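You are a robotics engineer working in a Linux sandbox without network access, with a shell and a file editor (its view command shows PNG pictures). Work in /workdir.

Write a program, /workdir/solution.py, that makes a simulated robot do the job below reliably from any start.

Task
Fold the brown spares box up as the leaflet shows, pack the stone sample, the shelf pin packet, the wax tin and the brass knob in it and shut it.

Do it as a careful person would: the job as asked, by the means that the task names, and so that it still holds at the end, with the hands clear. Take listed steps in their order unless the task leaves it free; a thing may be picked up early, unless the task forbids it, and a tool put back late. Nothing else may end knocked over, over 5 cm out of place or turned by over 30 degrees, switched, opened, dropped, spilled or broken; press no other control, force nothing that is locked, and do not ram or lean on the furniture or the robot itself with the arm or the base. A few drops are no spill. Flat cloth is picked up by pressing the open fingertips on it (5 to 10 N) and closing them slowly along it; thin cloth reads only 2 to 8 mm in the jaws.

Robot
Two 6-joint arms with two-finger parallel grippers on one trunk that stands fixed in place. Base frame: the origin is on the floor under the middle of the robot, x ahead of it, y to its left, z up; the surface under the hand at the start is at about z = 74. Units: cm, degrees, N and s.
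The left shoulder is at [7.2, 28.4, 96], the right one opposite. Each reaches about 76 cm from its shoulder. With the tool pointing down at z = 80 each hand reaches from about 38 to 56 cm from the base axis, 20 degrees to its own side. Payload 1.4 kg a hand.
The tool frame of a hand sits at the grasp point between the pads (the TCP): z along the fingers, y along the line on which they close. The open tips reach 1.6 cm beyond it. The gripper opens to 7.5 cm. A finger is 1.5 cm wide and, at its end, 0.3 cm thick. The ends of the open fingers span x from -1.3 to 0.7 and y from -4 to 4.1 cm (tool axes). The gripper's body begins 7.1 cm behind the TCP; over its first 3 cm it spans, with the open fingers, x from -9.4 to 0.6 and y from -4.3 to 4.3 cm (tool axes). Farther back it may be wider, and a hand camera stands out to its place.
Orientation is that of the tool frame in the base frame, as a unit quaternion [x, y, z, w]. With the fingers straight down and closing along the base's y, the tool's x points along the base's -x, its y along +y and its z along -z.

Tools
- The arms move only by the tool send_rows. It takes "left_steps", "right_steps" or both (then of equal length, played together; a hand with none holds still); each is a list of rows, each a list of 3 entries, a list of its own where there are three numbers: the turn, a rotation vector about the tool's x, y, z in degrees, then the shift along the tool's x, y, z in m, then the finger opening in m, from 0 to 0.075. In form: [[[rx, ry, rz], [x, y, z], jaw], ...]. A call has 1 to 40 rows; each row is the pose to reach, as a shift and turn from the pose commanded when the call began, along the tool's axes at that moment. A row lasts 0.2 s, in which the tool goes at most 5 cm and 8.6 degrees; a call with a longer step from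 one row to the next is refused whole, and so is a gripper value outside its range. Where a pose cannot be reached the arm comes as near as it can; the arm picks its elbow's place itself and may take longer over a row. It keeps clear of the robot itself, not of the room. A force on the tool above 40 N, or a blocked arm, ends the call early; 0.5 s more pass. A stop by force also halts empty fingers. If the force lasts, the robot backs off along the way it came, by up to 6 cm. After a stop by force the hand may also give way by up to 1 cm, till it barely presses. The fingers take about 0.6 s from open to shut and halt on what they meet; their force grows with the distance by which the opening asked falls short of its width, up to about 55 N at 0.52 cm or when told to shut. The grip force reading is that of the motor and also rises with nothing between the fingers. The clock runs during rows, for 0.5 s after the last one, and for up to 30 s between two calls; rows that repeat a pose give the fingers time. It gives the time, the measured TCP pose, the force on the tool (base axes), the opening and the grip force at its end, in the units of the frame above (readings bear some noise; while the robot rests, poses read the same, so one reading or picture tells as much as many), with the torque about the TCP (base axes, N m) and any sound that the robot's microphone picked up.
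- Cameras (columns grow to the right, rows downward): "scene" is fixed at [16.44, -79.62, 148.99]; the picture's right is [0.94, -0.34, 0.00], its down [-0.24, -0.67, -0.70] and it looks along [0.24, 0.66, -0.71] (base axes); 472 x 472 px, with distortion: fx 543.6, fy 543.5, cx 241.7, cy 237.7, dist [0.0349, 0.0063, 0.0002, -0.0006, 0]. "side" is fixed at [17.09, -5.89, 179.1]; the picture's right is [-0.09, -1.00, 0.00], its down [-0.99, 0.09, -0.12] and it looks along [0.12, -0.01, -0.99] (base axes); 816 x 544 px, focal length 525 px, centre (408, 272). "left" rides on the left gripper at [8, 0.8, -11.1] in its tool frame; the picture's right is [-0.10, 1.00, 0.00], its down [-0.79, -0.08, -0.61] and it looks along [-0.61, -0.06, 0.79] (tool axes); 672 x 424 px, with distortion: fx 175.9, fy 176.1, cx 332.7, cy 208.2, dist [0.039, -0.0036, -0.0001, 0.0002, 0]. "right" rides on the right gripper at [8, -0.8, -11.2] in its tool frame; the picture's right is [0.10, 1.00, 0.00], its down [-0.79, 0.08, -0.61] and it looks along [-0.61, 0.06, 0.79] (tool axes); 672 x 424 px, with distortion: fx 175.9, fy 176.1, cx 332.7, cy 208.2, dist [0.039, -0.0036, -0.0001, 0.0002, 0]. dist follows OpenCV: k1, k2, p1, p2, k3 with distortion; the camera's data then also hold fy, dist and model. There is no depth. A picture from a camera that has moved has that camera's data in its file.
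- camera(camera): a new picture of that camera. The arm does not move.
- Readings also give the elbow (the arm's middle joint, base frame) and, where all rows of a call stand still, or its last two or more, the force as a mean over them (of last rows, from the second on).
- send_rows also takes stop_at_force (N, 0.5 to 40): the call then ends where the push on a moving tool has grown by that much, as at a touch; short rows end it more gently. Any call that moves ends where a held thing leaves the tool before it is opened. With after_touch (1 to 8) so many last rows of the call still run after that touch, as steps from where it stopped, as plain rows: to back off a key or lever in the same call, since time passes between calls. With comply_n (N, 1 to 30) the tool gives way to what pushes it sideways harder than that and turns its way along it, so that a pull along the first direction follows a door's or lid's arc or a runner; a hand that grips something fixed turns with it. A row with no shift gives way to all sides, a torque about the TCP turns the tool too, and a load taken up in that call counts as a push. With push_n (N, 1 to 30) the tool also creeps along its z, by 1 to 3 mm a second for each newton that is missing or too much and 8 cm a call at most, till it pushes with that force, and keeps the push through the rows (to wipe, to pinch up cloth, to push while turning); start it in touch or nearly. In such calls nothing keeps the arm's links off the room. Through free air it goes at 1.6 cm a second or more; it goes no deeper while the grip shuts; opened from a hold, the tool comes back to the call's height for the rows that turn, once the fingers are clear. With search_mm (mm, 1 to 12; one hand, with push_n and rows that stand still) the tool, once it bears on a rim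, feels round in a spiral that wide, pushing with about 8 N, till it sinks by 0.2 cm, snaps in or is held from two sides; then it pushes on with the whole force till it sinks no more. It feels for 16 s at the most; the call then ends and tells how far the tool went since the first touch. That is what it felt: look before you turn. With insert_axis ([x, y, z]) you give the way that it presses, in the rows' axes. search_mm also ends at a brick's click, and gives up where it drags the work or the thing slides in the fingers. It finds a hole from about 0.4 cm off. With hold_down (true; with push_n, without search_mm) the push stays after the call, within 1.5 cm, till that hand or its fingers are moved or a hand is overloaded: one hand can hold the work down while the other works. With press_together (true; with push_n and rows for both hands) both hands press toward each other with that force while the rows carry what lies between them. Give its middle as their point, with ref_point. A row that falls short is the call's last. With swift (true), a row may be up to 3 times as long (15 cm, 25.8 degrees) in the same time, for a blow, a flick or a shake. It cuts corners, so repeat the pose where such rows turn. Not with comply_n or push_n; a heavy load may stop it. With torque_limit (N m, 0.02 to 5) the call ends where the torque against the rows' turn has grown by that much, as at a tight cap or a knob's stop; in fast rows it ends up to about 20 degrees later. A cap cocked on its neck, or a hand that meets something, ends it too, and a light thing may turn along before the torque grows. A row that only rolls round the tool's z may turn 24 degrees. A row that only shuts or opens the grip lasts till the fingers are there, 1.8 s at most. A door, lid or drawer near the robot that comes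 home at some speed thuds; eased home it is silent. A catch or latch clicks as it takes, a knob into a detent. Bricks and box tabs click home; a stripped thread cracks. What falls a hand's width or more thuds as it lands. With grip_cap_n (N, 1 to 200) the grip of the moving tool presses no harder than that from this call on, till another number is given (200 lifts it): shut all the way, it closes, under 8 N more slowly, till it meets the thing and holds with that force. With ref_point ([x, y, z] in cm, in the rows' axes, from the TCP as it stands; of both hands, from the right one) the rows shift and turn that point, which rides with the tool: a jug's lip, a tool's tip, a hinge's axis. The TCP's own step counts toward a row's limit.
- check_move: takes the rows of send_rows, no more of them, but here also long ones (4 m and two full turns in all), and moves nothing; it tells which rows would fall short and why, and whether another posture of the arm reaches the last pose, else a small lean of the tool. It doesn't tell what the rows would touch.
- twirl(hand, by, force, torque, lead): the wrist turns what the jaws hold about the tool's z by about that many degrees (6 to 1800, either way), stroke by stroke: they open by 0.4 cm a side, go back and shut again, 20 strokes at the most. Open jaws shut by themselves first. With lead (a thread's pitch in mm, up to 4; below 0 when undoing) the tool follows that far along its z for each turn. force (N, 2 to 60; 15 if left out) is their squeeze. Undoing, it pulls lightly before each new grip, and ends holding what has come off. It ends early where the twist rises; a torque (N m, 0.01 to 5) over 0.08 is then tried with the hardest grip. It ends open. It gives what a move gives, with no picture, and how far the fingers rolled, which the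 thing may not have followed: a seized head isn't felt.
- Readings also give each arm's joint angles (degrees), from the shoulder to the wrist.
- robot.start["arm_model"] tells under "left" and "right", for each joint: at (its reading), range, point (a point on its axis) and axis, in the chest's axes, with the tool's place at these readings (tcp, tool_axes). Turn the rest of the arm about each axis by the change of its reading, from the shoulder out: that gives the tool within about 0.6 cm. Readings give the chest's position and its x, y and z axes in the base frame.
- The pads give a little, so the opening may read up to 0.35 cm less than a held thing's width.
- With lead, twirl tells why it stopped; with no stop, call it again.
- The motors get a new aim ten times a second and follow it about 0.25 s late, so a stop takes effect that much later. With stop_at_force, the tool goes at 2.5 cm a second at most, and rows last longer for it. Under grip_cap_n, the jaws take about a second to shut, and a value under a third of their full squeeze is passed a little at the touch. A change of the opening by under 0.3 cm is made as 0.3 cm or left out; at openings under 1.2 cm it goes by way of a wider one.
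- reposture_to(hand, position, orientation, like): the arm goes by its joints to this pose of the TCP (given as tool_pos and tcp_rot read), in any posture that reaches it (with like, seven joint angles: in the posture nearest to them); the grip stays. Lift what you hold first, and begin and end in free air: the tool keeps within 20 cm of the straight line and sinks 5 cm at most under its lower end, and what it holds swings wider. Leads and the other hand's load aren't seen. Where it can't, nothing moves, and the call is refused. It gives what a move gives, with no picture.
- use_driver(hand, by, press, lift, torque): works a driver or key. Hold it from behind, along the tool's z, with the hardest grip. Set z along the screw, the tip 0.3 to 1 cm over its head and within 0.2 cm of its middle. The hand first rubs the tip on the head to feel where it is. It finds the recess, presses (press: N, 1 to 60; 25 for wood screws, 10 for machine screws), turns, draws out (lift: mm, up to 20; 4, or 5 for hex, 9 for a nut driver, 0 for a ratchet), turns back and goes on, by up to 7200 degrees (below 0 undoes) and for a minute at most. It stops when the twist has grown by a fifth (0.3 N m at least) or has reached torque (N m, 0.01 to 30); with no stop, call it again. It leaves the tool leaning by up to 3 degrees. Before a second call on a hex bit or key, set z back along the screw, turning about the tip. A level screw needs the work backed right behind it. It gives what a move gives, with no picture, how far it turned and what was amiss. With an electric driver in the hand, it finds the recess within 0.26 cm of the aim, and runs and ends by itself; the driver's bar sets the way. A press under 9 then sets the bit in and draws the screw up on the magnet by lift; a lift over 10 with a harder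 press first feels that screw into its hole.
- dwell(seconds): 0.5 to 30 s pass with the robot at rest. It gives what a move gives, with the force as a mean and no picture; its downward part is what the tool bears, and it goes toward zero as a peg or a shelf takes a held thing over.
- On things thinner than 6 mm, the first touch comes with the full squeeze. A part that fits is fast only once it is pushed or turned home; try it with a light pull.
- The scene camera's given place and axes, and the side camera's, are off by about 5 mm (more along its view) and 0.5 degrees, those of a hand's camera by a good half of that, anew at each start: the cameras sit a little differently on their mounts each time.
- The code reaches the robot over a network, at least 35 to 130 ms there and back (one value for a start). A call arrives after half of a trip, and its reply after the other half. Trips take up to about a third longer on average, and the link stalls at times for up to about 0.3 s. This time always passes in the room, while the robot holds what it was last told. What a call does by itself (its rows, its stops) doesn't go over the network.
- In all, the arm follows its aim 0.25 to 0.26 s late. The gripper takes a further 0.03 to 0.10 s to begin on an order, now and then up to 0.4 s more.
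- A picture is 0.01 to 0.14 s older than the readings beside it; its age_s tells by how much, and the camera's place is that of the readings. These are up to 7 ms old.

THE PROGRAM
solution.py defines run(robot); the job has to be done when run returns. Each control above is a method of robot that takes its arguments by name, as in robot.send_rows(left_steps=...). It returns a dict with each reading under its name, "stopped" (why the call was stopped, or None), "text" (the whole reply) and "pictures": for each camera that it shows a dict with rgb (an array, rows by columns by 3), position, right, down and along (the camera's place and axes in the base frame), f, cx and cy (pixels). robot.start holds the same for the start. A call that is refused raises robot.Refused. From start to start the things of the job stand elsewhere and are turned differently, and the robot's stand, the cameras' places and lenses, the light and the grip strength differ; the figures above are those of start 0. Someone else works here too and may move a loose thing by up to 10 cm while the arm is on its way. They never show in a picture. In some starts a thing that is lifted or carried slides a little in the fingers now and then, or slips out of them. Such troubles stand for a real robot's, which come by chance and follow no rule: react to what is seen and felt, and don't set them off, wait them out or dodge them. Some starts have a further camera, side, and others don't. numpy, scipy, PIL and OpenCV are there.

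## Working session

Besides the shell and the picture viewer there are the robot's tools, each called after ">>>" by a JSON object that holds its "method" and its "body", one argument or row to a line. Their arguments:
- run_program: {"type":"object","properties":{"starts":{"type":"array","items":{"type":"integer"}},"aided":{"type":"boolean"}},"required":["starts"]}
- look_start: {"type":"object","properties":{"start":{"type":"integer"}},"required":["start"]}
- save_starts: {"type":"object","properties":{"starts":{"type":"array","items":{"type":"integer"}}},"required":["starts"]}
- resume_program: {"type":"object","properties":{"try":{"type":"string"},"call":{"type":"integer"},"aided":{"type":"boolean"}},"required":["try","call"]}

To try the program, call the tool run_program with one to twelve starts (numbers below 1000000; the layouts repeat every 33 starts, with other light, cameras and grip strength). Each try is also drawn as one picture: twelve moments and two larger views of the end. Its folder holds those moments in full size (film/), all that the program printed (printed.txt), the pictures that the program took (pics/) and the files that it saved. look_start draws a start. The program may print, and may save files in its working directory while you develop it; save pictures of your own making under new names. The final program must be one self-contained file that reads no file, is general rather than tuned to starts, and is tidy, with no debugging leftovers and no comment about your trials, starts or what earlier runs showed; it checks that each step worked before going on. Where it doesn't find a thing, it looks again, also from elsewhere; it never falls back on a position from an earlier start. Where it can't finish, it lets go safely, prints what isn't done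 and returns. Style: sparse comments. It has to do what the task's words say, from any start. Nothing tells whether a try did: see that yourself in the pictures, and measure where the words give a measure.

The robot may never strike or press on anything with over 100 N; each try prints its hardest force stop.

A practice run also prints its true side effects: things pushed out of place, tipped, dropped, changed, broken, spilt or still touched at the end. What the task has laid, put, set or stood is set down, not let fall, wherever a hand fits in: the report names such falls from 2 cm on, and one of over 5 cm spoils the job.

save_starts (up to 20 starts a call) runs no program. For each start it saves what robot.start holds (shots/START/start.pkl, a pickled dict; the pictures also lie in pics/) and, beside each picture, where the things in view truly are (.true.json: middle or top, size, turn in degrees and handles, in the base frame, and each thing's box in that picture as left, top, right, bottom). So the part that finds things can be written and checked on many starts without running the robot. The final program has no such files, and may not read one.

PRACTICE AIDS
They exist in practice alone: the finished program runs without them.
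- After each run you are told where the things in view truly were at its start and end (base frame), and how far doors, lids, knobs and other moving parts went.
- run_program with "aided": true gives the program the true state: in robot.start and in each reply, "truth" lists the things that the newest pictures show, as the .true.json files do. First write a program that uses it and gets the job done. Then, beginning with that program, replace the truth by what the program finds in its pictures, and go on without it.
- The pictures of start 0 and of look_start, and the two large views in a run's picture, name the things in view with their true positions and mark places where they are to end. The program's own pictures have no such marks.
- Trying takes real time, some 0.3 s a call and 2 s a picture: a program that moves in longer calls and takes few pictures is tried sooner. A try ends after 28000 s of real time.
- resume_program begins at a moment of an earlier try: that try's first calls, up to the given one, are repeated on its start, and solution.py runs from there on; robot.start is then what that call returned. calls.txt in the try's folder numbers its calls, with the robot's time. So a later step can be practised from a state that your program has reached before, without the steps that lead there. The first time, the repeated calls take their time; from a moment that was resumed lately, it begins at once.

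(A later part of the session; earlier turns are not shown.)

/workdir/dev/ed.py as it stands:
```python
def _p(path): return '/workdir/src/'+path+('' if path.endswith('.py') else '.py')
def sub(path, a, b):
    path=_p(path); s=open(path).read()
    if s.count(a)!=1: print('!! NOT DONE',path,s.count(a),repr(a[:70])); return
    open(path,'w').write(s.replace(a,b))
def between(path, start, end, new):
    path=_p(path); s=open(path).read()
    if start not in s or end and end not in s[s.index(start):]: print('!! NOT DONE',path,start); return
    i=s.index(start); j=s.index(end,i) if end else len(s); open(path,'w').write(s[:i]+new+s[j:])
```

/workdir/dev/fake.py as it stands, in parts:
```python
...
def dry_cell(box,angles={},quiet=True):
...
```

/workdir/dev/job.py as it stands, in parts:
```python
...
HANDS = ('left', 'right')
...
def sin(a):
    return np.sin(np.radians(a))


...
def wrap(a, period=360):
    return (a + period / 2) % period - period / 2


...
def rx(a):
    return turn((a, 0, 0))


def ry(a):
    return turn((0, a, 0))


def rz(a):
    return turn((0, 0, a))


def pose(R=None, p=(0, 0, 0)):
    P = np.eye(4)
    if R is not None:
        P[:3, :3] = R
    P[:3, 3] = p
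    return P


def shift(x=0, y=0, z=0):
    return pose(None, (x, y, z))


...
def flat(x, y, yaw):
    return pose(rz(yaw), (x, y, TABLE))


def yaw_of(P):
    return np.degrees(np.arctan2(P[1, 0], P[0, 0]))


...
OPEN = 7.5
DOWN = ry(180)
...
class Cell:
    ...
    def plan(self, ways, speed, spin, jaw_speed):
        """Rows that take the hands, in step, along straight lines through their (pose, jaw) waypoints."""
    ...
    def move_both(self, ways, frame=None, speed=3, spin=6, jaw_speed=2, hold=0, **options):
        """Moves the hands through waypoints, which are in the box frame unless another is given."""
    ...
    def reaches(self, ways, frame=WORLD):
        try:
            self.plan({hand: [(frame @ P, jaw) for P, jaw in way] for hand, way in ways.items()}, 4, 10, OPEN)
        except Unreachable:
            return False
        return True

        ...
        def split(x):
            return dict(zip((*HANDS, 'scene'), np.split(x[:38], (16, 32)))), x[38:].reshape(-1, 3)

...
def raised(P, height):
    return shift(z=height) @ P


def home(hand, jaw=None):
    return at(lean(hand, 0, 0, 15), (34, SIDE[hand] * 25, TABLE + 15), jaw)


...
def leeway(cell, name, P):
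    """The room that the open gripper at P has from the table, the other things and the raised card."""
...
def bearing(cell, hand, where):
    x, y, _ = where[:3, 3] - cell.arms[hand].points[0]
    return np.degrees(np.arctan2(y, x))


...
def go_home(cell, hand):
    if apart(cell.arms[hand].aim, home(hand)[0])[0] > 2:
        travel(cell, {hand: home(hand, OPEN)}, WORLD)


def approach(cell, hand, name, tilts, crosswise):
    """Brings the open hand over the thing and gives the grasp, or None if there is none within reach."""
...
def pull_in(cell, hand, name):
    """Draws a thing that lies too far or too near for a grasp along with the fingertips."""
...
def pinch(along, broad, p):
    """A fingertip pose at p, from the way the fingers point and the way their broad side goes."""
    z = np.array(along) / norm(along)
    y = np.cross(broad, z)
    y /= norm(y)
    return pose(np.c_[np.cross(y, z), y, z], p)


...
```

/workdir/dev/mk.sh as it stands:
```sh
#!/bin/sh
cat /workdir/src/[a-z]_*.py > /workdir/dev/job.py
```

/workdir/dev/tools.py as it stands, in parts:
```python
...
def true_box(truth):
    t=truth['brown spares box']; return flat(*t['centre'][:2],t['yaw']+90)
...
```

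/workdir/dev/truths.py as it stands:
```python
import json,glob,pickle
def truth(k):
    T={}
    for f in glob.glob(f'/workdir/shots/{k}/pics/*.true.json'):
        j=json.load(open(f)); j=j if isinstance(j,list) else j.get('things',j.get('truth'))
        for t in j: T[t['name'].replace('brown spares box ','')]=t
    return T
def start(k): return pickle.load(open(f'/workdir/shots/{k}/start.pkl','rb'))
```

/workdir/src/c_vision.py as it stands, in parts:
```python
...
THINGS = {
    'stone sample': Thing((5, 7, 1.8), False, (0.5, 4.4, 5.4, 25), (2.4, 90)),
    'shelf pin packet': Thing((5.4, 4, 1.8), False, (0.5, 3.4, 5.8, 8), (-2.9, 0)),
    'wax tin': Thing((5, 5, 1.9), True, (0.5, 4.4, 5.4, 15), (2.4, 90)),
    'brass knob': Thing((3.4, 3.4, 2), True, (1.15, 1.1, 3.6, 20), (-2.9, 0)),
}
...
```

```bash
cd /workdir; cat dev/harness.py; cat dev/dry2.py; cat B.sh T.sh
```

```text
# dev harness: logs against the truth, saves shots and states, resumes
import sys,pickle,glob,time,traceback,inspect,numpy as np,os
sys.path.insert(0,'/workdir/dev')
import job
from tools import *
from scipy.spatial import cKDTree
LABELS='survey clear lay close sideR sideL room earsL earsR tip crease roll back up wingL wingR flap stone pin wax brass shut'.split()
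LOG=None; PROXY=[]
def log(*a):
    print(*a,file=LOG,flush=True)
class Proxy:
    def __init__(s,r): s.r=r; s.n=0; s.truth={}; s.shown={}; s.t=0; s.start=r.start; s.Refused=r.Refused; s.take(r.start,False); s.pic=None
    def take(s,r,say=True):
        for t in r.get('truth') or []: s.truth[t['name'].replace('brown spares box ','')]=t
        s.t=r.get('t',s.t)
        if say:
            for l in r.get('text','').split('\n'):
                if 'out of reach' in l or l and not l.startswith(('left','right','chest','t:','taken','stopped: N','picture','stops so far','hardest press')): log('   >>',l[:230])
        if r.get('pictures'): s.pic=r['pictures']
        return r
    def __getattr__(s,k):
        f=getattr(s.r,k)
        def g(*a,**kw): s.n+=1; return s.take(f(*a,**kw))
        return g
def where():
    for f in inspect.stack(0)[2:]:
        if f.filename.endswith(('job.py','exp.py')) and f.function not in ('move','carry','settle','reaches','move_both','go','views','shoot','<listcomp>','<dictcomp>','<lambda>','locate','tour','look','measure','travel','press','take_card','let_go','shut_on_card'): return f'{f.function}:{f.lineno}'
    return '?'
def true_str(c,every=False):
    T=c.robot.truth
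    if 'brown spares box' not in T: return ''
    t=T['brown spares box']; A=true_angles(T); old=c.robot.shown
    ch=[n for n in A if (abs(A[n])>2 if every else abs(A[n]-old.get(n,0))>=2)]
    c.robot.shown={**old,**{n:A[n] for n in ch}}
    return f"| {t['centre'][0]},{t['centre'][1]},{wrap(t['yaw']+90):.0f}"+(f" t{t['tilt']}" if t['tilt'] else '')+' '+fmt(A,ch)
def v1(v): return ','.join(f'{x:.1f}' for x in v)
def pts(P,jaw):
    import arm as old
    return apply(P,old.grip_pts(round(jaw*2)/2)[0])
def patch():
    C=job.Cell; mb=C.move_both; sh=C.shoot; pl=C.plan; wt=C.wait
    def plan(c,ways,*a):
        rows=pl(c,ways,*a); gap=99; low=99
        if a[1]==10: return rows
        for r in rows[::2]+rows[-1:]:
            P={h:(r[h][0],r[h][2]) if h in r else (c.arms[h].aim,c.arms[h].jaw) for h in HANDS}
            W={h:pts(*P[h]) for h in HANDS}; gap=min(gap,cKDTree(W['left']).query(W['right'])[0].min()); low=min(low,*[W[h][:,2].min()-74 for h in r])
        if gap<2.5: log('   NEAR',where(),round(gap,1))
        if low<-1.3: log('   TABLE',where(),round(low,1))
        return rows
    def move_both(c,ways,*a,**k):
        try: mb(c,ways,*a,**k)
        finally:
            R=c.box[:3,:3].T
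            if not any(f.function=='tour' for f in inspect.stack(0)[:3]):
                log(f'{c.robot.n} {where()}',*[f"{h[0].upper()} {v1(c.tip(h))} e{v1(-R@c.arms[h].miss())} w{c.arms[h].width:.2f} F{(R@c.arms[h].force).round().astype(int)}" for h in ways],true_str(c))
    def wait(c,s): wt(c,s); log(f'{c.robot.n} wait {s}',true_str(c))
    def shoot(c,cam):
        s=sh(c,cam); R=c.robot; s.view.n=R.n
        pickle.dump(dict(p=R.pic[cam],cam=cam,shot=s._replace(view=None),camera=s.view.camera,white=s.view.white,arms=c.arms,box=c.box,angles=c.angles,truth=dict(R.truth),where=where()),open(f'p{R.n:03d}.pkl','wb'))
        return s
    C.plan=plan; C.move_both=move_both; C.shoot=shoot; C.wait=wait
    job.print=lambda *a:log('TROUBLE',*a)
    lo=job.locate
    def locate(c,*a,**k):
        r=lo(c,*a,**k); compare(c,where(),list(a[1]),r); return r
    job.locate=locate
    ft=job.find_thing
    def find_thing(v,n,*a):
        r=ft(v,n,*a); t=PROXY[0].truth.get(n) if PROXY else None
        log('   THING',n.split()[-1],None if r is None else f'{v1(r[:2,3])},{yaw_of(r):.0f}',*([] if t is None or r is None else ['err',v1(r[:2,3]-t['centre'][:2]),0 if THINGS[n].round else round(wrap(yaw_of(r)-t['yaw']-90,180))]))
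        return r
    job.find_thing=find_thing
def compare(c,tag,names=(),sup=None):
    T=c.robot.truth; s=f'{c.robot.n} SEEN {tag} {v1(c.box[:2,3])},{yaw_of(c.box):.1f}'
    A={}
    if 'brown spares box' in T:
        D=inv(true_box(T))@c.box; A=true_angles(T); s+=f' err {v1(D[:2,3])},{yaw_of(D):.1f}'
    if isinstance(sup,dict): g=sum(sup.values()); s+=f' sup {g[0]:.0f}/{g[1]:.0f}'
    log(s,*[f"{short(n)}:{c.angles[n]:.0f}[{A.get(n,np.nan):.0f}]"+(f"({sup[n][0]:.0f}/{sup[n][1]:.0f})" if isinstance(sup,dict) else '') for n in names])
def save(c,name):
    pickle.dump(dict({k:v for k,v in c.__dict__.items() if k not in('robot','shots')},_n=c.robot.n,_truth=c.robot.truth),open(name+'.st','wb'))
    log(f'STATE {name} call {c.robot.n} t {c.robot.t:.0f}',true_str(c,True))
def load(R,run,name):
    if isinstance(run,int): run=f'{run:03d}'
    k=os.path.basename(os.getcwd()).split('_')[1]
    fs=glob.glob(f'/workdir/runs/{run}_{k}/{name}.st') or glob.glob(f'/workdir/runs/{run}*/{name}.st')
    d=pickle.load(open(fs[0],'rb')); c=job.Cell.__new__(job.Cell); R.n=d.pop('_n'); R.truth={**d.pop('_truth'),**R.truth}; c.__dict__.update(d); c.robot=R
    return c
def run(robot,first=None,last=None,resume=None,exp=None):
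    global LOG
    LOG=open('log.txt','w'); patch(); R=Proxy(robot); PROXY.append(R); t0=time.time()
    c=load(R,*resume) if resume else job.Cell(R)
    names=LABELS
    i0=names.index(first) if first else (names.index(resume[1])+1 if resume and resume[1] in names else 0); i1=names.index(last)+1 if last else len(names)
    try:
        for n,s in list(zip(names,job.STEPS))[i0:i1] if last or not exp else []:
            job.carry_out(c,s); compare(c,n); save(c,n)
        if exp: exp(c); save(c,'exp')
    except Exception as e:
        log(' <- '.join(f'{f.name}:{f.lineno}' for f in traceback.extract_tb(e.__traceback__)[:0:-1]),repr(e)); print('FAILED',repr(e)[:60]); save(c,'fail')
        try: c.views()
        except Exception: pass
    log(f'END t {R.t:.0f} real {time.time()-t0:.0f} calls {R.n}')
# dry run of the fold steps: python3 dry2.py first last cx [cy yaw]
from fake import *
AFTER={'sideR':{'right side':87,'right front ear':-10,'right back ear':-10},'sideL':{'left side':87,'left front ear':-10,'left back ear':-10},
 'room':{'left back ear':84,'right back ear':84},'earsL':{'left front ear':85,'left back ear':84},'earsR':{'right front ear':85,'right back ear':84},'tip':{'front':24},'crease':{'top':85,'inner':4},
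 'roll':{'front':90,'top':92,'inner':87,'left front ear':90,'right front ear':90,'left side':90,'right side':90},'back':{'back':30,'lid':5},
 'up':{'back':80,'lid':9},'wingL':{'left wing':90},'wingR':{'right wing':90},'flap':{'back':int(os.environ.get('BK',32)),'lid':int(os.environ.get('LD',24)),'flap':65},'shut':{'back':88,'lid':94,'flap':87}}
cur={}
def locate(c,v,s,*g):
    [c.angles.setdefault(k,0) for k in s]
    if s.get('lid')==(30,80): return {n:np.array([10.,10]) for n in NAMES}
    c.clicks=2*(cur.get('front')==90); c.angles.update({k:v for k,v in cur.items() if k in s or 'ear' not in k or 'front' in s or 'left side' not in c.angles}); return {n:np.array([10.,10]) for n in NAMES}
job.locate=locate
mb=job.Cell.move_both
def move_both(c,w,*a,**k):
    mb(c,w,*a,**k)
    for h in w:
        if c.arms[h].width<.1: c.arms[h].width=getattr(c,'held',0) or .15
job.Cell.move_both=move_both
fs=job.free_slot
def free_slot(c,*a):
    c.last=fs(c,*a); print('slot',a,np.round(c.last,1)); return c.last
job.free_slot=free_slot
def go(first,last,cx,cy=0,yaw=0,verbose=False):
    c=dry_cell(flat(cx,cy,yaw)); c.things={n:flat(*p) for n,p in zip(THINGS,((30,27,40),(44,-31,-20),(50,30,0),(33,-40,0)))}; job.spot_near=lambda c,v,n,w,r:c.things[n] if r!=10 else c.box@pose(rz(-c.last[2]),(*c.last[:2],0)); c.limit=cx+29.85; c.place=flat(float(os.environ.get('PX',cx)),0,0); c.limit=c.place[0,3]+29.85; job.ready(c); names=LABELS
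    for s in [(n,t.action,*t.arguments) for n,t in zip(names,job.STEPS)][:names.index(last)+1]:
        if names.index(s[0])<names.index(first): c.angles.update(AFTER.get(s[0],{}) if s[0]!='room' else {}); continue
        c.held=THINGS[s[2]].pinch[1]+.3 if s[1] is job.pack else 0; cur.clear(); cur.update(AFTER.get(s[0],{})); t=c.robot.t
        try: s[1](c,*s[2:]); print(s[0],round(c.robot.t-t),*sorted(set(warnings())))
        except Trouble as e:
            print(s[0],'!!',e,[f'{f.name}:{f.lineno}' for f in traceback.extract_tb(e.__traceback__) if f.filename.endswith('job.py') and f.name not in('move','move_both','plan','solve')]); warnings(); c.angles.update(cur)
            c2=dry_cell(c.box,c.angles); c2.limit=c.limit; c2.place=c.place; c2.things=c.things; c=c2; job.ready(c)
    return c
if __name__=='__main__': go(sys.argv[1],sys.argv[2],*map(float,sys.argv[3:]))
#!/bin/sh
# B.sh run: brief summary
for d in /workdir/runs/$1*; do echo "== $(basename $d)"; grep -v "stops so far\|hardest press" $d/log.txt | awk '/^STATE/{printf "%s:%s ", $2, $4; s=1; next} /TROUBLE|>>|<-|^END/{ if ($0 ~ /click/) {printf "(click) "; next}; if (s) print ""; s=0; print substr($0,1,150)}'; done
#!/bin/sh
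# T.sh run: calls per step, and troubles
for d in /workdir/runs/$1*; do awk -v n=$(basename $d | sed 's/.*start//') 'BEGIN{printf "%-4s", n} /^STATE/{printf " %s%d", substr($2,1,2), $4-p; p=$4; last=$0} /^END/{printf " t%s", $3; n=split(last,a," "); for(i=1;i<=n;i++) if (a[i]~/^(lid|back|inner):/) printf " %s", a[i]; print ""}' $d/log.txt; done
```

```bash
cd /workdir/dev; cat > t20.py <<'E'
from fake import *
from truths import truth
for k in range(33):
    T=truth(k); b=true_box(T)
    print(k,f'box {b[0,3]:.0f},{b[1,3]:.0f},{yaw_of(b):.0f}',*[f"| {n.split()[-1][:4]} {T[n]['centre'][0]:.0f},{T[n]['centre'][1]:.0f},{wrap(T[n]['yaw']+90,180):.0f}" for n in THINGS])
E
python3 t20.py; grep -h "moved\|someone" ../runs/06[12]*/printed.txt | head; sed -n 283,359p ../src/c_vision.py
```

```text
0 box 30,-17,-163 | samp 26,16,18 | pack 37,17,-58 | tin 26,-44,89 | knob 48,-37,43
1 box 45,-6,-30 | samp 38,18,-16 | pack 60,21,20 | tin 30,-21,85 | knob 57,-24,60
2 box 34,-2,23 | samp 25,32,-59 | pack 34,23,44 | tin 46,-25,-18 | knob 26,-20,63
3 box 39,6,-14 | samp 30,42,-31 | pack 41,34,72 | tin 29,-25,-81 | knob 41,-20,-64
4 box 33,7,23 | samp 30,27,-27 | pack 45,38,-84 | tin 36,-35,-54 | knob 48,-24,36
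5 box 38,11,0 | samp 65,30,82 | pack 38,34,5 | tin 64,-10,12 | knob 40,-22,18
6 box 38,-1,23 | samp 48,39,-9 | pack 36,33,-79 | tin 30,-34,67 | knob 46,-22,47
7 box 41,-6,6 | samp 32,16,78 | pack 50,26,-80 | tin 63,-25,-66 | knob 48,-26,-47
8 box 33,4,-25 | samp 47,36,46 | pack 58,19,86 | tin 49,-14,78 | knob 31,-23,74
9 box 35,4,6 | samp 36,33,26 | pack 57,35,-46 | tin 51,-18,17 | knob 48,-29,-44
10 box 34,3,-11 | samp 27,35,10 | pack 50,18,-1 | tin 35,-23,41 | knob 24,-22,-8
11 box 43,-5,9 | samp 51,18,-30 | pack 64,26,38 | tin 48,-38,-2 | knob 52,-29,74
12 box 41,6,13 | samp 33,40,-43 | pack 57,31,-57 | tin 41,-30,-5 | knob 43,-23,68
13 box 49,12,-147 | samp 36,39,-67 | pack 32,30,-45 | tin 29,-17,-55 | knob 40,-18,-78
14 box 35,11,27 | samp 25,40,-43 | pack 54,44,-55 | tin 58,-11,51 | knob 38,-18,9
15 box 43,-4,-1 | samp 36,24,80 | pack 47,19,-65 | tin 27,-24,-69 | knob 40,-28,-64
16 box 39,2,-24 | samp 51,40,-78 | pack 51,20,33 | tin 32,-22,-53 | knob 46,-30,40
17 box 46,-12,-2 | samp 33,17,87 | pack 54,23,-22 | tin 38,-41,64 | knob 33,-32,52
18 box 35,3,23 | samp 22,34,82 | pack 28,25,-84 | tin 54,-25,-17 | knob 23,-30,-77
19 box 38,-1,-15 | samp 30,30,4 | pack 43,22,1 | tin 43,-36,-15 | knob 28,-23,44
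20 box 40,2,3 | samp 52,29,78 | pack 28,32,-4 | tin 52,-23,-68 | knob 45,-23,16
21 box 44,-2,-6 | samp 38,34,-25 | pack 51,30,71 | tin 44,-29,83 | knob 61,-30,9
22 box 40,2,-12 | samp 51,38,-87 | pack 55,23,-16 | tin 58,-26,-38 | knob 40,-16,-82
23 box 39,3,3 | samp 30,27,51 | pack 43,31,70 | tin 52,-19,14 | knob 42,-22,1
24 box 31,6,17 | samp 45,35,70 | pack 25,41,-38 | tin 31,-23,-40 | knob 31,-12,-25
25 box 37,-6,12 | samp 60,16,-70 | pack 35,21,-28 | tin 34,-32,64 | knob 51,-24,-4
26 box 42,-6,11 | samp 40,17,71 | pack 56,30,-17 | tin 64,-22,83 | knob 38,-35,17
27 box 45,10,9 | samp 55,30,-24 | pack 69,32,-8 | tin 55,-16,70 | knob 40,-15,-61
28 box 44,-4,3 | samp 46,29,73 | pack 36,19,-12 | tin 44,-34,-32 | knob 48,-25,-76
29 box 38,-2,-13 | samp 42,23,13 | pack 44,35,74 | tin 31,-21,-72 | knob 27,-30,-12
30 box 35,1,24 | samp 52,29,0 | pack 28,23,-51 | tin 34,-35,60 | knob 32,-28,43
31 box 43,-7,-24 | samp 31,16,-1 | pack 46,24,72 | tin 44,-39,56 | knob 38,-29,-40
32 box 44,9,29 | samp 35,44,84 | pack 47,33,-58 | tin 58,-10,44 | knob 41,-30,-57
def likeness(view, name):
    """How much each pixel looks like the thing (0 to 1); with no name, like the table or the card."""
    red, yellow, light = cv2.split(view.cues)
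    if name == 'stone sample':
        return ramp(light, -0.5, -0.75) * ramp(abs(red + 0.02), 0.2, 0.1) * ramp(yellow, 0.06, -0.02)
    if name == 'shelf pin packet':
        return ramp(red + yellow, -0.25, -0.55)
    if name == 'wax tin':
        return ramp(yellow, -0.02, -0.08) * ramp(red, -0.2, -0.1) * ramp(light, -0.85, -0.55)
    if name == 'brass knob':
        return ramp(yellow - 0.5 * red, 0.2, 0.38)
    return ramp(yellow, -0.09, -0.03) * ramp(light, -1.2, -0.8) * ramp(yellow - 0.5 * red, 0.38, 0.2)


def solid(name):
    """Corners of the thing, with its width along y."""
    (width, length, height), is_round = THINGS[name][:2]
    if not is_round:
        return np.array([(x * length / 2, y * width / 2, z) for x in (-1, 1) for y in (-1, 1) for z in (0, height)])
    rings = ((1.5, 0), (1.7, 0.4), (0.8, 2)) if name == 'brass knob' else ((2.45, 1.1), (2.45, 1.9))
    return np.array([(r * cos(a), r * sin(a), z) for r, z in rings for a in range(0, 360, 20)])


def radius(name):
    return norm(solid(name)[:, :2], axis=1).max()


def disc(reach, size):
    return (np.hypot(*np.mgrid[-size:size + 1, -size:size + 1]) <= reach).astype(np.float32)


def find_thing(views, name, xs=(19, 76), ys=(-56, 56)):
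    """The thing's pose on the table, or None."""
    width, length, height = THINGS[name].size
    grid = table_grid((xs[0] - 8, xs[1] + 8), (ys[0] - 8, ys[1] + 8), 0.5, 0.6 * height)
    maps = [likeness(view, name) * view.known for view in views]
    sums = np.zeros((*grid.shape[:2], 3), np.float32)
    for view, like in zip(views, maps):
        weight = np.minimum(1, 40 / norm(grid - view.camera[:3, 3], axis=2, keepdims=True)) ** 2
        sums += weight * view.from_above(np.dstack([like, likeness(view, None) * view.known, view.known]), grid)
    inside, around = (cv2.filter2D(sums, -1, k / k.sum()) for k in
                      (disc(min(width, length) - 0.6, 16), disc(2 * radius(name) + 5, 16) - disc(2 * radius(name) + 2, 16)))
    score = inside[..., 0] / (inside[..., 2] + 0.04) * ramp(around[..., 1] / (around[..., 2] + 0.02), 0.3, 0.9)
    score = score[16:-16, 16:-16]
    if score.max() < 0.3:
        return None
    spot = grid[16:-16, 16:-16].reshape(-1, 3)[score.argmax()]
    corners, votes = solid(name), [2 * like - view.known for view, like in zip(views, maps)]

    def cover(x, images):
        total = 0
        for view, image in zip(views, images):
            canvas = np.zeros(image.shape, np.uint8)
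            view.paint(canvas, apply(flat(*x), corners), 1)
            total += cv2.mean(image, canvas)[0] * cv2.countNonZero(canvas)
        return total
    turns = [0] if THINGS[name].round else range(0, 180, 15)
    x = max(((*spot[:2], yaw) for yaw in turns), key=lambda x: cover(x, votes))
    x = climb(lambda x: cover(x, votes), x, (0.5, 0.5, 8), 4)[0]
    share = cover(x, maps) / max(cover(x, [view.known for view in views]), 60)
    return flat(*x) if share > 0.55 else None


def table_map(views, grid):
    """The share of the views in which each point looks like bare table or card."""
    sums = sum(view.from_above(np.dstack([likeness(view, None) * view.known, view.known]), grid) for view in views)
    return sums[..., 0] / (sums[..., 1] + 0.1)


def leaflet_foot(views, beyond):
    """The x at which the free table ends ahead of the robot; it is known to be free up to beyond."""
    grid = table_grid((beyond, 90), (-14, 14), 0.25)
    known = sum(view.from_above(view.known, grid) for view in views).sum(0)
    other = sum(view.from_above(view.known * ramp(view.cues[..., 1], -0.01, -0.06), grid) for view in views).sum(0)
    ends = (other > 0.3 * known) | (known < 20)
    lasting = np.convolve(ends, np.ones(6), 'valid') == 6
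    return grid[0, lasting.argmax() if lasting.any() else -1, 0]
```

```bash
cd /workdir/dev; cat > e1.py <<'E'
from ed import *
between('e_things','def grasps(','def go_home(','''def hand_for(cell, name):
    return 'left' if cell.things[name][1, 3] > 0 else 'right'


def grasps(cell, name, any_way):
    """Fingertip poses in the thing's frame that take it by its sides, the handiest first."""
    where, thing = cell.things[name], THINGS[name]
    found = []
    for yaw in range(0, 360, 15 if thing.round else 90 if any_way and thing.size[1] < 6 else 180):
        twist = wrap(yaw_of(where) + yaw - bearing(cell, hand_for(cell, name), where))
        for tilt in (0, 12, -12, 24, -24, 34, 43) if any_way else (0,):
            for roll in (0, -10, 10, -20, 20) if any_way else (0,):
                height = thing.pinch[0] + 0.4 * sin(abs(tilt)) + 0.05 * abs(roll)
                G = pose(rz(yaw)) @ pose(rx(-roll) @ ry(-tilt) @ DOWN, (0.6 * sin(tilt), 0, height))
                room = leeway(cell, name, where @ G)
                if room > -0.5 and abs(twist) < 135:
                    found.append((abs(tilt) + 2 * abs(roll) + abs(twist) / 8 + 40 * max(0, 1 - room), G))
    return [G for _, G in sorted(found, key=lambda f: f[0])]


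''')
between('e_things','def approach(','def pull_in(','''def approach(cell, name, any_way=False):
    """A grasp and the way to a pose over it, or None if there is none within reach."""
    hand = hand_for(cell, name)
    for least_elbow, G in product((45, 25), grasps(cell, name, any_way)):
        P = cell.things[name] @ G
        for way in [(raised(P, 9), OPEN)], [home(hand, OPEN), (raised(P, 9), OPEN)]:
            if (cell.reaches({hand: way + [(P, OPEN), (raised(shift(0.4) @ P, 3), OPEN)]})
                    and cell.plan({hand: way}, 4, 10, OPEN)[-1][hand][1][2] > least_elbow):
                return G, way
    return None


''')
E
cp -r ../src ../dev/src_062; python3 e1.py; ./mk.sh
cat > t21.py <<'E'
from fake import *
import time
name=[n for n in THINGS if sys.argv[1] in n][0]; g=1 if name in list(THINGS)[:2] else -1
hand='left' if g>0 else 'right'
c=dry_cell(flat(36,0,0),{'left side':90,'right side':90,'front':90,'top':90,'inner':90,'back':34,'lid':26,'flap':65,'left wing':90,'right wing':90,'left back ear':90,'right back ear':90,'left front ear':90,'right front ear':90})
c.move_both({h:[job.home(h,OPEN)] for h in HANDS},job.WORLD)
t0=time.time()
for y in (22,28,34,42):
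    s=f'{y}: '
    for x in (19,21,23,25,27,29):
        for yaw in (0,) if THINGS[name].round else range(0,180,30):
            c.things={name:flat(x,g*y,yaw)}
            r=job.approach(c,name)
            if r: s+='D'; continue
            r=job.approach(c,name,True)
            if r:
                R=r[0][:3,:3]; s+=str(int(np.degrees(np.arccos(-R[2,2]))//5))
            else: s+='x'
        s+=' '
    print(s,round(time.time()-t0),flush=True)
E
(timeout 500 python3 t21.py stone > o1.txt &  timeout 500 sh -c "python3 t21.py knob; python3 t21.py tin; python3 t21.py packet" > o2.txt; wait); cat o1.txt o2.txt
```

```text
22: 24xxx4 223x32 22D2D2 2DDDDD DDDDDD DDDDDD  9
28: 24xxx4 223x32 22D2D2 2DDDDD DDDDDD DDDDDD  19
34: 24xxx4 223x32 22D2D2 2DDDDD DDDDDD DDDDDD  29
42: 24xxx4 223x32 22D2D2 2DDDDD DDDDDD DDDDDD  38
22: D D D D D D  0
28: D D D D D D  0
34: D D D D D D  1
42: D D D D D D  1
22: 2 2 D D D D  3
28: 2 2 D D D D  7
34: 2 2 D D D D  10
42: 2 2 D D D D  13
22: 244244 222222 20D2D0 0DDDDD DDDDDD DDDDDD  5
28: 244244 222222 20D2D0 0DDDDD DDDDDD DDDDDD  9
34: 244244 222222 20D2D0 0DDDDD DDDDDD DDDDDD  15
42: 244244 222222 20D2D0 0DDDDD DDDDDD DDDDDD  20
```

```bash
cd /workdir; for d in runs/061* runs/062*; do echo "$(basename $d): $(grep SEEN $d/log.txt | grep -v 'SEEN side' | head -12 | grep -o '[LR]S:[-0-9]*\[[-0-9]*\]' | head -4 | tr '\n' ' ')"; done; grep SEEN runs/062_start18/log.txt | sed -n 4,10p | cut -c1-220; grep -n "slip\|left the tool" runs/062_start1[67]/log.txt runs/061_start24/log.txt | cut -c1-200
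```

```text
061_start0: RS:0[0] RS:-0[0] 
061_start10: RS:87[87] LS:86[88] LS:84[86] RS:88[87] 
061_start11: RS:85[87] LS:86[88] LS:84[86] RS:85[87] 
061_start12: RS:87[88] LS:84[86] LS:84[86] RS:87[88] 
061_start24: RS:88[88] LS:85[87] LS:87[86] RS:87[88] 
061_start4: RS:86[88] LS:85[87] LS:84[86] RS:86[88] 
061_start6: RS:89[88] LS:85[86] LS:87[86] RS:85[88] 
061_start7: RS:89[88] LS:85[87] LS:84[86] RS:89[88] 
061_start8: RS:86[87] LS:87[88] LS:84[86] RS:85[87] 
061_start9: RS:85[87] LS:85[87] LS:86[86] RS:85[87] 
062_start0: RS:85[86] LS:86[88] 
062_start14: RS:86[87] LS:85[87] LS:84[86] RS:86[87] 
062_start15: RS:86[88] LS:85[87] LS:85[87] RS:86[88] 
062_start16: RS:85[87] LS:87[88] LS:84[86] RS:85[87] 
062_start17: RS:85[87] LS:85[87] LS:85[86] RS:85[87] 
062_start18: RS:84[86] RS:95[96] LS:85[86] LS:87[86] 
062_start20: RS:86[88] LS:85[87] LS:86[86] RS:86[88] 
062_start21: RS:84[86] RS:93[94] LS:86[88] LS:85[86] 
72 SEEN lay_out:1272 38.2,0.9,3.2 err 0.3,-0.2,-0.8 sup 178/179
72 SEEN lay 38.2,0.9,3.2 err 0.3,-0.2,-0.8
92 SEEN close 38.2,1.0,3.3 err 0.3,-0.2,-0.7
110 SEEN fold_till:1580 38.2,1.7,3.2 err 0.4,-0.1,0.2 sup 482/489 RS:84[86](77/78) RFE:-7[-7](49/49) RBE:-6[-7](34/34)
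128 SEEN fold_till:1580 38.2,1.7,3.2 err 0.4,-0.2,0.2 sup 521/528 RS:95[96](86/87) RFE:-39[-40](64/67) RBE:-40[-40](39/39)
128 SEEN sideR 38.2,1.7,3.2 err 0.4,-0.2,0.2
146 SEEN fold_till:1580 38.2,1.4,3.3 err 0.4,-0.2,-0.7 sup 595/607 LS:85[86](91/92) LFE:-10[-9](46/46) LBE:-9[-9](37/37)
runs/062_start16/log.txt:28:   >> stopped in row 6 (right hand): the held thing left the tool; the commanded pose is now the measured one
runs/062_start16/log.txt:30:TROUBLE clear the table round it: the wax tin slipped out of the fingers
runs/062_start16/log.txt:198:   >> stopped in row 3 (left hand): the held thing left the tool; the commanded pose is now the measured one
runs/062_start17/log.txt:261:   >> stopped in row 6 (left hand): the held thing left the tool; the commanded pose is now the measured one
runs/062_start17/log.txt:263:TROUBLE pack the stone sample: the stone sample slipped out of the fingers
runs/062_start17/log.txt:295:   >> stopped in row 7 (left hand): the held thing left the tool; the commanded pose is now the measured one
runs/062_start17/log.txt:297:TROUBLE pack the shelf pin packet: the shelf pin packet slipped out of the fingers
runs/062_start17/log.txt:312:   >> stopped in row 19 (left hand): the held thing left the tool; the commanded pose is now the measured one
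runs/062_start17/log.txt:314:TROUBLE pack the shelf pin packet: the shelf pin packet slipped out of the fingers
runs/061_start24/log.txt:355:   >> stopped in row 4 (right hand): the held thing left the tool; the commanded pose is now the measured one
runs/061_start24/log.txt:357:TROUBLE pack the brass knob: the brass knob slipped out of the fingers
```

```bash
cd /workdir; sed -n 255,330p runs/062_start17/log.txt | cut -c1-170; cat runs/062_start17/printed.txt | cut -c1-400; sed -n 196,203p runs/062_start16/log.txt | cut -c1-200; ls runs/062_start17 | grep -v pkl
```

```text
   THING sample 32.0,38.0,1 err -0.2,0.3 1
317 pick:1086 L -7.2,38.4,3.4 e0.0,0.1,-0.1 w7.47 F[ 0 -1  2] | 39.0,-0.4,-1 
   THING sample 32.1,38.1,-1 err -0.1,0.4 -1
319 pick:1086 L -7.2,38.3,3.1 e-0.0,-0.0,0.0 w7.47 F[-1  0  2] | 39.0,-0.4,-1 
320 pick:1089 L -7.1,38.4,0.5 e0.1,0.0,-0.0 w7.47 F[ 1 -1  1] | 39.0,-0.4,-1 
321 pick:1091 L -7.1,38.3,0.4 e0.0,-0.0,-0.1 w4.98 F[4 1 2] | 39.0,-0.4,-1 
   >> stopped in row 6 (left hand): the held thing left the tool; the commanded pose is now the measured one
323 pack:1838 L -3.2,18.8,3.5 e-0.2,-0.2,0.0 w0.00 F[-1  0  2] | 39.0,-0.4,-1 
TROUBLE pack the stone sample: the stone sample slipped out of the fingers
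324 release:1973 R -4.5,-24.9,15.1 e0.0,0.0,0.0 w7.50 F[-1 -1  0] | 39.0,-0.4,-1 
325 release:1973 L -3.1,18.8,3.5 e0.1,0.0,-0.0 w2.50 F[-1  2  0] | 39.0,-0.4,-1 
326 retreat:1983 R -5.7,-26.8,17.9 e-0.2,-0.1,-0.1 w7.50 F[2 2 1] | 39.0,-0.4,-1 
328 retreat:1983 L -6.0,27.3,18.0 e0.1,0.1,-0.0 w2.50 F[ 1  0 -1] | 39.0,-0.4,-1 
336 SEEN look_at_lid:1778 38.8,-0.3,-0.6 err -0.2,0.1,0.4 sup 527/588 back:37[39](28/34) lid:26[24](22/23) flap:63[65](55/66) LW:99[96](51/54) RW:96[96](34/35)
   THING sample 32.2,36.6,172 err -0.5,0.1 2
341 go_home:1028 R -4.8,-24.8,15.1 e-0.2,-0.0,0.1 w7.50 F[1 0 1] | 39.0,-0.4,-1 
342 approach:1038 L -6.9,36.9,9.3 e0.0,0.0,-0.2 w7.50 F[-1  0  1] | 39.0,-0.4,-1 
   THING sample 32.6,36.9,171 err -0.1,0.4 1
344 pick:1086 L -6.6,37.0,3.5 e-0.1,-0.1,-0.0 w7.50 F[-1  0  2] | 39.0,-0.4,-1 
   THING sample 32.6,36.8,169 err -0.1,0.3 -1
346 pick:1086 L -6.5,36.9,3.1 e0.0,-0.1,-0.0 w7.50 F[0 0 2] | 39.0,-0.4,-1 
347 pick:1089 L -6.6,37.1,0.5 e-0.0,0.1,0.0 w7.50 F[-1 -1  2] | 39.0,-0.4,-1 
348 pick:1091 L -6.6,37.1,0.4 e0.0,0.1,-0.1 w4.98 F[-2  0 -1] | 39.0,-0.4,-1 
349 pack:1838 L -3.2,18.8,3.4 e-0.2,-0.2,-0.1 w4.98 F[-3  1  0] | 39.0,-0.4,-1 
350 pack:1839 L 2.2,5.0,3.5 e-0.2,-0.2,-0.2 w4.98 F[-3  2 -1] | 39.0,-0.4,-1 
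351 set_down:1112 L 2.2,5.3,0.8 e-0.2,0.1,0.1 w4.98 F[-1  0  4] | 39.0,-0.4,-1 
352 set_down:1114 L 2.5,5.2,0.7 e0.1,-0.0,0.1 w5.88 F[-1 -1  2] | 39.0,-0.4,-1 
353 set_down:1116 L 2.2,5.0,6.7 e-0.2,-0.2,0.0 w5.88 F[ 0  1 -1] | 39.0,-0.4,-1 
354 pack:1841 L -2.2,4.9,8.5 e-0.2,-0.2,-0.2 w7.50 F[ 3 -3  0] | 39.0,-0.4,-1 
   THING sample 41.1,4.4,87 err -0.2,-0.6 -3
356 go_home:1028 L -5.4,25.2,15.0 e-0.3,-0.1,-0.0 w7.50 F[ 4 -1  0] | 39.0,-0.4,-1 
356 SEEN stone 38.8,-0.3,-0.6 err -0.2,0.1,0.4
STATE stone call 356 t 693 | 39.0,-0.4,-1 RFE:90 LFE:90 top:89 inner:90 front:90 RS:89 LS:89 RBE:86 back:39 LBE:86 RW:96 lid:24 LW:96 flap:65
357 approach:1038 L -1.0,30.3,9.4 e0.0,-0.1,-0.1 w7.50 F[1 1 1] | 39.0,-0.4,-1 
   THING packet 38.3,30.1,91 err -0.1,0.3 1
359 pick:1086 L -0.8,30.4,3.5 e0.0,-0.1,-0.0 w7.50 F[0 0 2] | 39.0,-0.4,-1 
   THING packet 38.3,30.1,89 err -0.1,0.3 -1
361 pick:1086 L -0.8,30.4,3.1 e0.1,0.0,-0.0 w7.50 F[1 0 1] | 39.0,-0.4,-1 
362 pick:1089 L -1.0,30.3,0.5 e-0.2,-0.1,-0.0 w7.50 F[-2 -1  1] | 39.0,-0.4,-1 
363 pick:1091 L -0.9,30.3,0.5 e-0.1,-0.1,-0.0 w5.31 F[-2  0  3] | 39.0,-0.4,-1 
   >> stopped in row 7 (left hand): the held thing left the tool; the commanded pose is now the measured one
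365 pack:1838 L -3.0,19.2,3.5 e-0.0,0.2,0.1 w0.07 F[-2  1  0] | 39.0,-0.4,-1 
TROUBLE pack the shelf pin packet: the shelf pin packet slipped out of the fingers
366 release:1973 R -4.4,-24.7,14.9 e0.1,0.0,-0.0 w7.50 F[0 0 0] | 39.0,-0.4,-1 
367 release:1973 L -3.0,19.1,3.5 e0.0,-0.0,-0.0 w2.53 F[1 0 1] | 39.0,-0.4,-1 
368 retreat:1983 R -5.5,-26.7,17.9 e0.0,0.0,-0.1 w7.50 F[3 0 0] | 39.0,-0.4,-1 
370 retreat:1983 L -6.4,27.1,18.0 e-0.3,-0.1,0.0 w2.53 F[ 3 -1  0] | 39.0,-0.4,-1 
378 SEEN look_at_lid:1778 38.8,-0.3,-0.6 err -0.2,0.1,0.4 sup 520/597 back:37[39](27/34) lid:26[24](28/30) flap:62[65](54/66) LW:99[96](51/54) RW:97[96](34/36)
   THING packet 38.6,29.8,88 err -0.2,0.1 -1
383 go_home:1028 R -4.8,-24.6,15.1 e-0.3,0.2,0.1 w7.50 F[-1 -1  0] | 39.0,-0.4,-1 
384 approach:1038 L -0.5,30.0,9.4 e0.0,-0.2,-0.1 w7.50 F[-1  0  1] | 39.0,-0.4,-1 
   THING packet 38.7,29.9,91 err -0.1,0.2 2
386 pick:1086 L -0.5,30.1,3.5 e-0.0,-0.1,0.0 w7.50 F[0 1 1] | 39.0,-0.4,-1 
   THING packet 38.7,29.9,90 err -0.1,0.2 1
388 pick:1086 L -0.4,30.3,3.0 e-0.0,0.1,-0.1 w7.50 F[-1  0  1] | 39.0,-0.4,-1 
389 pick:1089 L -0.4,30.2,0.6 e-0.0,-0.1,0.1 w7.50 F[1 0 1] | 39.0,-0.4,-1 
390 pick:1091 L -0.4,30.2,0.5 e0.0,-0.1,0.0 w5.31 F[-1  0  1] | 39.0,-0.4,-1 
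   >> stopped in row 19 (left hand): the held thing left the tool; the commanded pose is now the measured one
392 pack:1838 L -3.0,19.2,3.3 e0.0,0.2,-0.2 w0.00 F[ 1  0 -1] | 39.0,-0.4,-1 
TROUBLE pack the shelf pin packet: the shelf pin packet slipped out of the fingers
393 release:1973 R -4.4,-24.6,14.9 e0.1,0.0,0.0 w7.50 F[-3  0 -1] | 39.0,-0.4,-1 
394 release:1973 L -3.3,19.1,3.4 e-0.3,0.0,0.1 w2.46 F[ 0  0 -2] | 39.0,-0.4,-1 
395 retreat:1983 R -5.5,-26.7,17.9 e0.0,0.1,-0.1 w7.50 F[3 1 1] | 39.0,-0.4,-1 
397 retreat:1983 L -6.2,27.0,18.2 e-0.2,-0.2,0.2 w2.46 F[ 4 -1  1] | 39.0,-0.4,-1 
405 SEEN look_at_lid:1778 38.8,-0.3,-0.6 err -0.2,0.1,0.4 sup 527/599 back:37[39](27/34) lid:26[24](29/31) flap:62[65](55/66) LW:99[96](51/54) RW:97[96](34/36)
   THING packet 37.7,25.6,9 err -0.2,0.1 -1
410 go_home:1028 R -4.8,-24.7,15.0 e-0.3,0.1,0.0 w7.50 F[-1  0  0] | 39.0,-0.4,-1 
411 approach:1038 L -1.4,25.7,9.4 e-0.0,-0.2,-0.1 w7.46 F[ 0 -1  2] | 39.0,-0.4,-1 
   THING packet 37.7,25.8,11 err -0.2,0.2 1
413 pick:1086 L -1.4,25.9,3.5 e-0.1,-0.1,-0.0 w7.46 F[0 0 1] | 39.0,-0.4,-1 
   THING packet 37.7,25.8,11 err -0.2,0.3 1
415 pick:1086 L -1.4,26.1,3.1 e0.0,0.0,-0.0 w7.46 F[-1 -1  1] | 39.0,-0.4,-1 
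416 pick:1089 L -1.3,26.1,0.5 e0.1,-0.0,0.0 w7.46 F[-2  0  1] | 39.0,-0.4,-1 
417 pick:1091 L -1.3,26.1,0.4 e0.0,-0.0,-0.1 w5.35 F[-3  0  2] | 39.0,-0.4,-1 
418 pack:1838 L -3.1,19.1,3.4 e-0.1,0.1,-0.0 w5.35 F[ 0  1 -1] | 39.0,-0.4,-1 
419 pack:1839 L -3.1,-3.4,3.6 e-0.2,-0.2,-0.1 w5.35 F[-3  1  1] | 39.0,-0.4,-1 
249 roll_inner:1539 L -5.0,2.7,3.0 e0.4,-0.3,0.2 w3.49 F[-2  1  4] | 40.2,0.6,-1 LFE:90 RFE:90 top:101 inner:29
250 roll_inner:1539 L -5.5,2.7,2.1 e0.2,-0.3,-0.1 w2.66 F[0 0 2] | 40.2,0.6,-1 inner:47
   >> stopped in row 3 (left hand): the held thing left the tool; the commanded pose is now the measured one
252 roll_inner:1539 L -6.2,3.0,1.8 e0.1,-0.0,0.0 w1.63 F[1 0 2] | 40.0,0.6,0 top:95 inner:70
253 latch_inner:1561 L -6.2,2.8,0.5 e0.4,-0.2,-0.1 w2.43 F[2 1 1] | 40.0,0.6,0 top:98 inner:66
254 latch_inner:1562 L -6.8,3.4,1.7 e-0.2,0.4,-0.2 w0.63 F[ 0  0 -3] | 39.7,1.0,0 t4 RS:91 top:76 inner:104
255 latch_inner:1563 L -6.9,3.4,1.8 e-0.2,0.4,-0.1 w0.61 F[ 1 -1 -3] | 39.7,1.0,0 t4 
   >> heard: click, click
back.st
brass.st
calls.txt
clear.st
close.st
crease.st
earsL.st
earsR.st
film
film.png
flap.st
lay.st
log.txt
pics
pin.st
printed.txt
roll.st
room.st
shut.st
sideL.st
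sideR.st
solution.py
stone.st
survey.st
tip.st
up.st
wax.st
wingL.st
wingR.st
```

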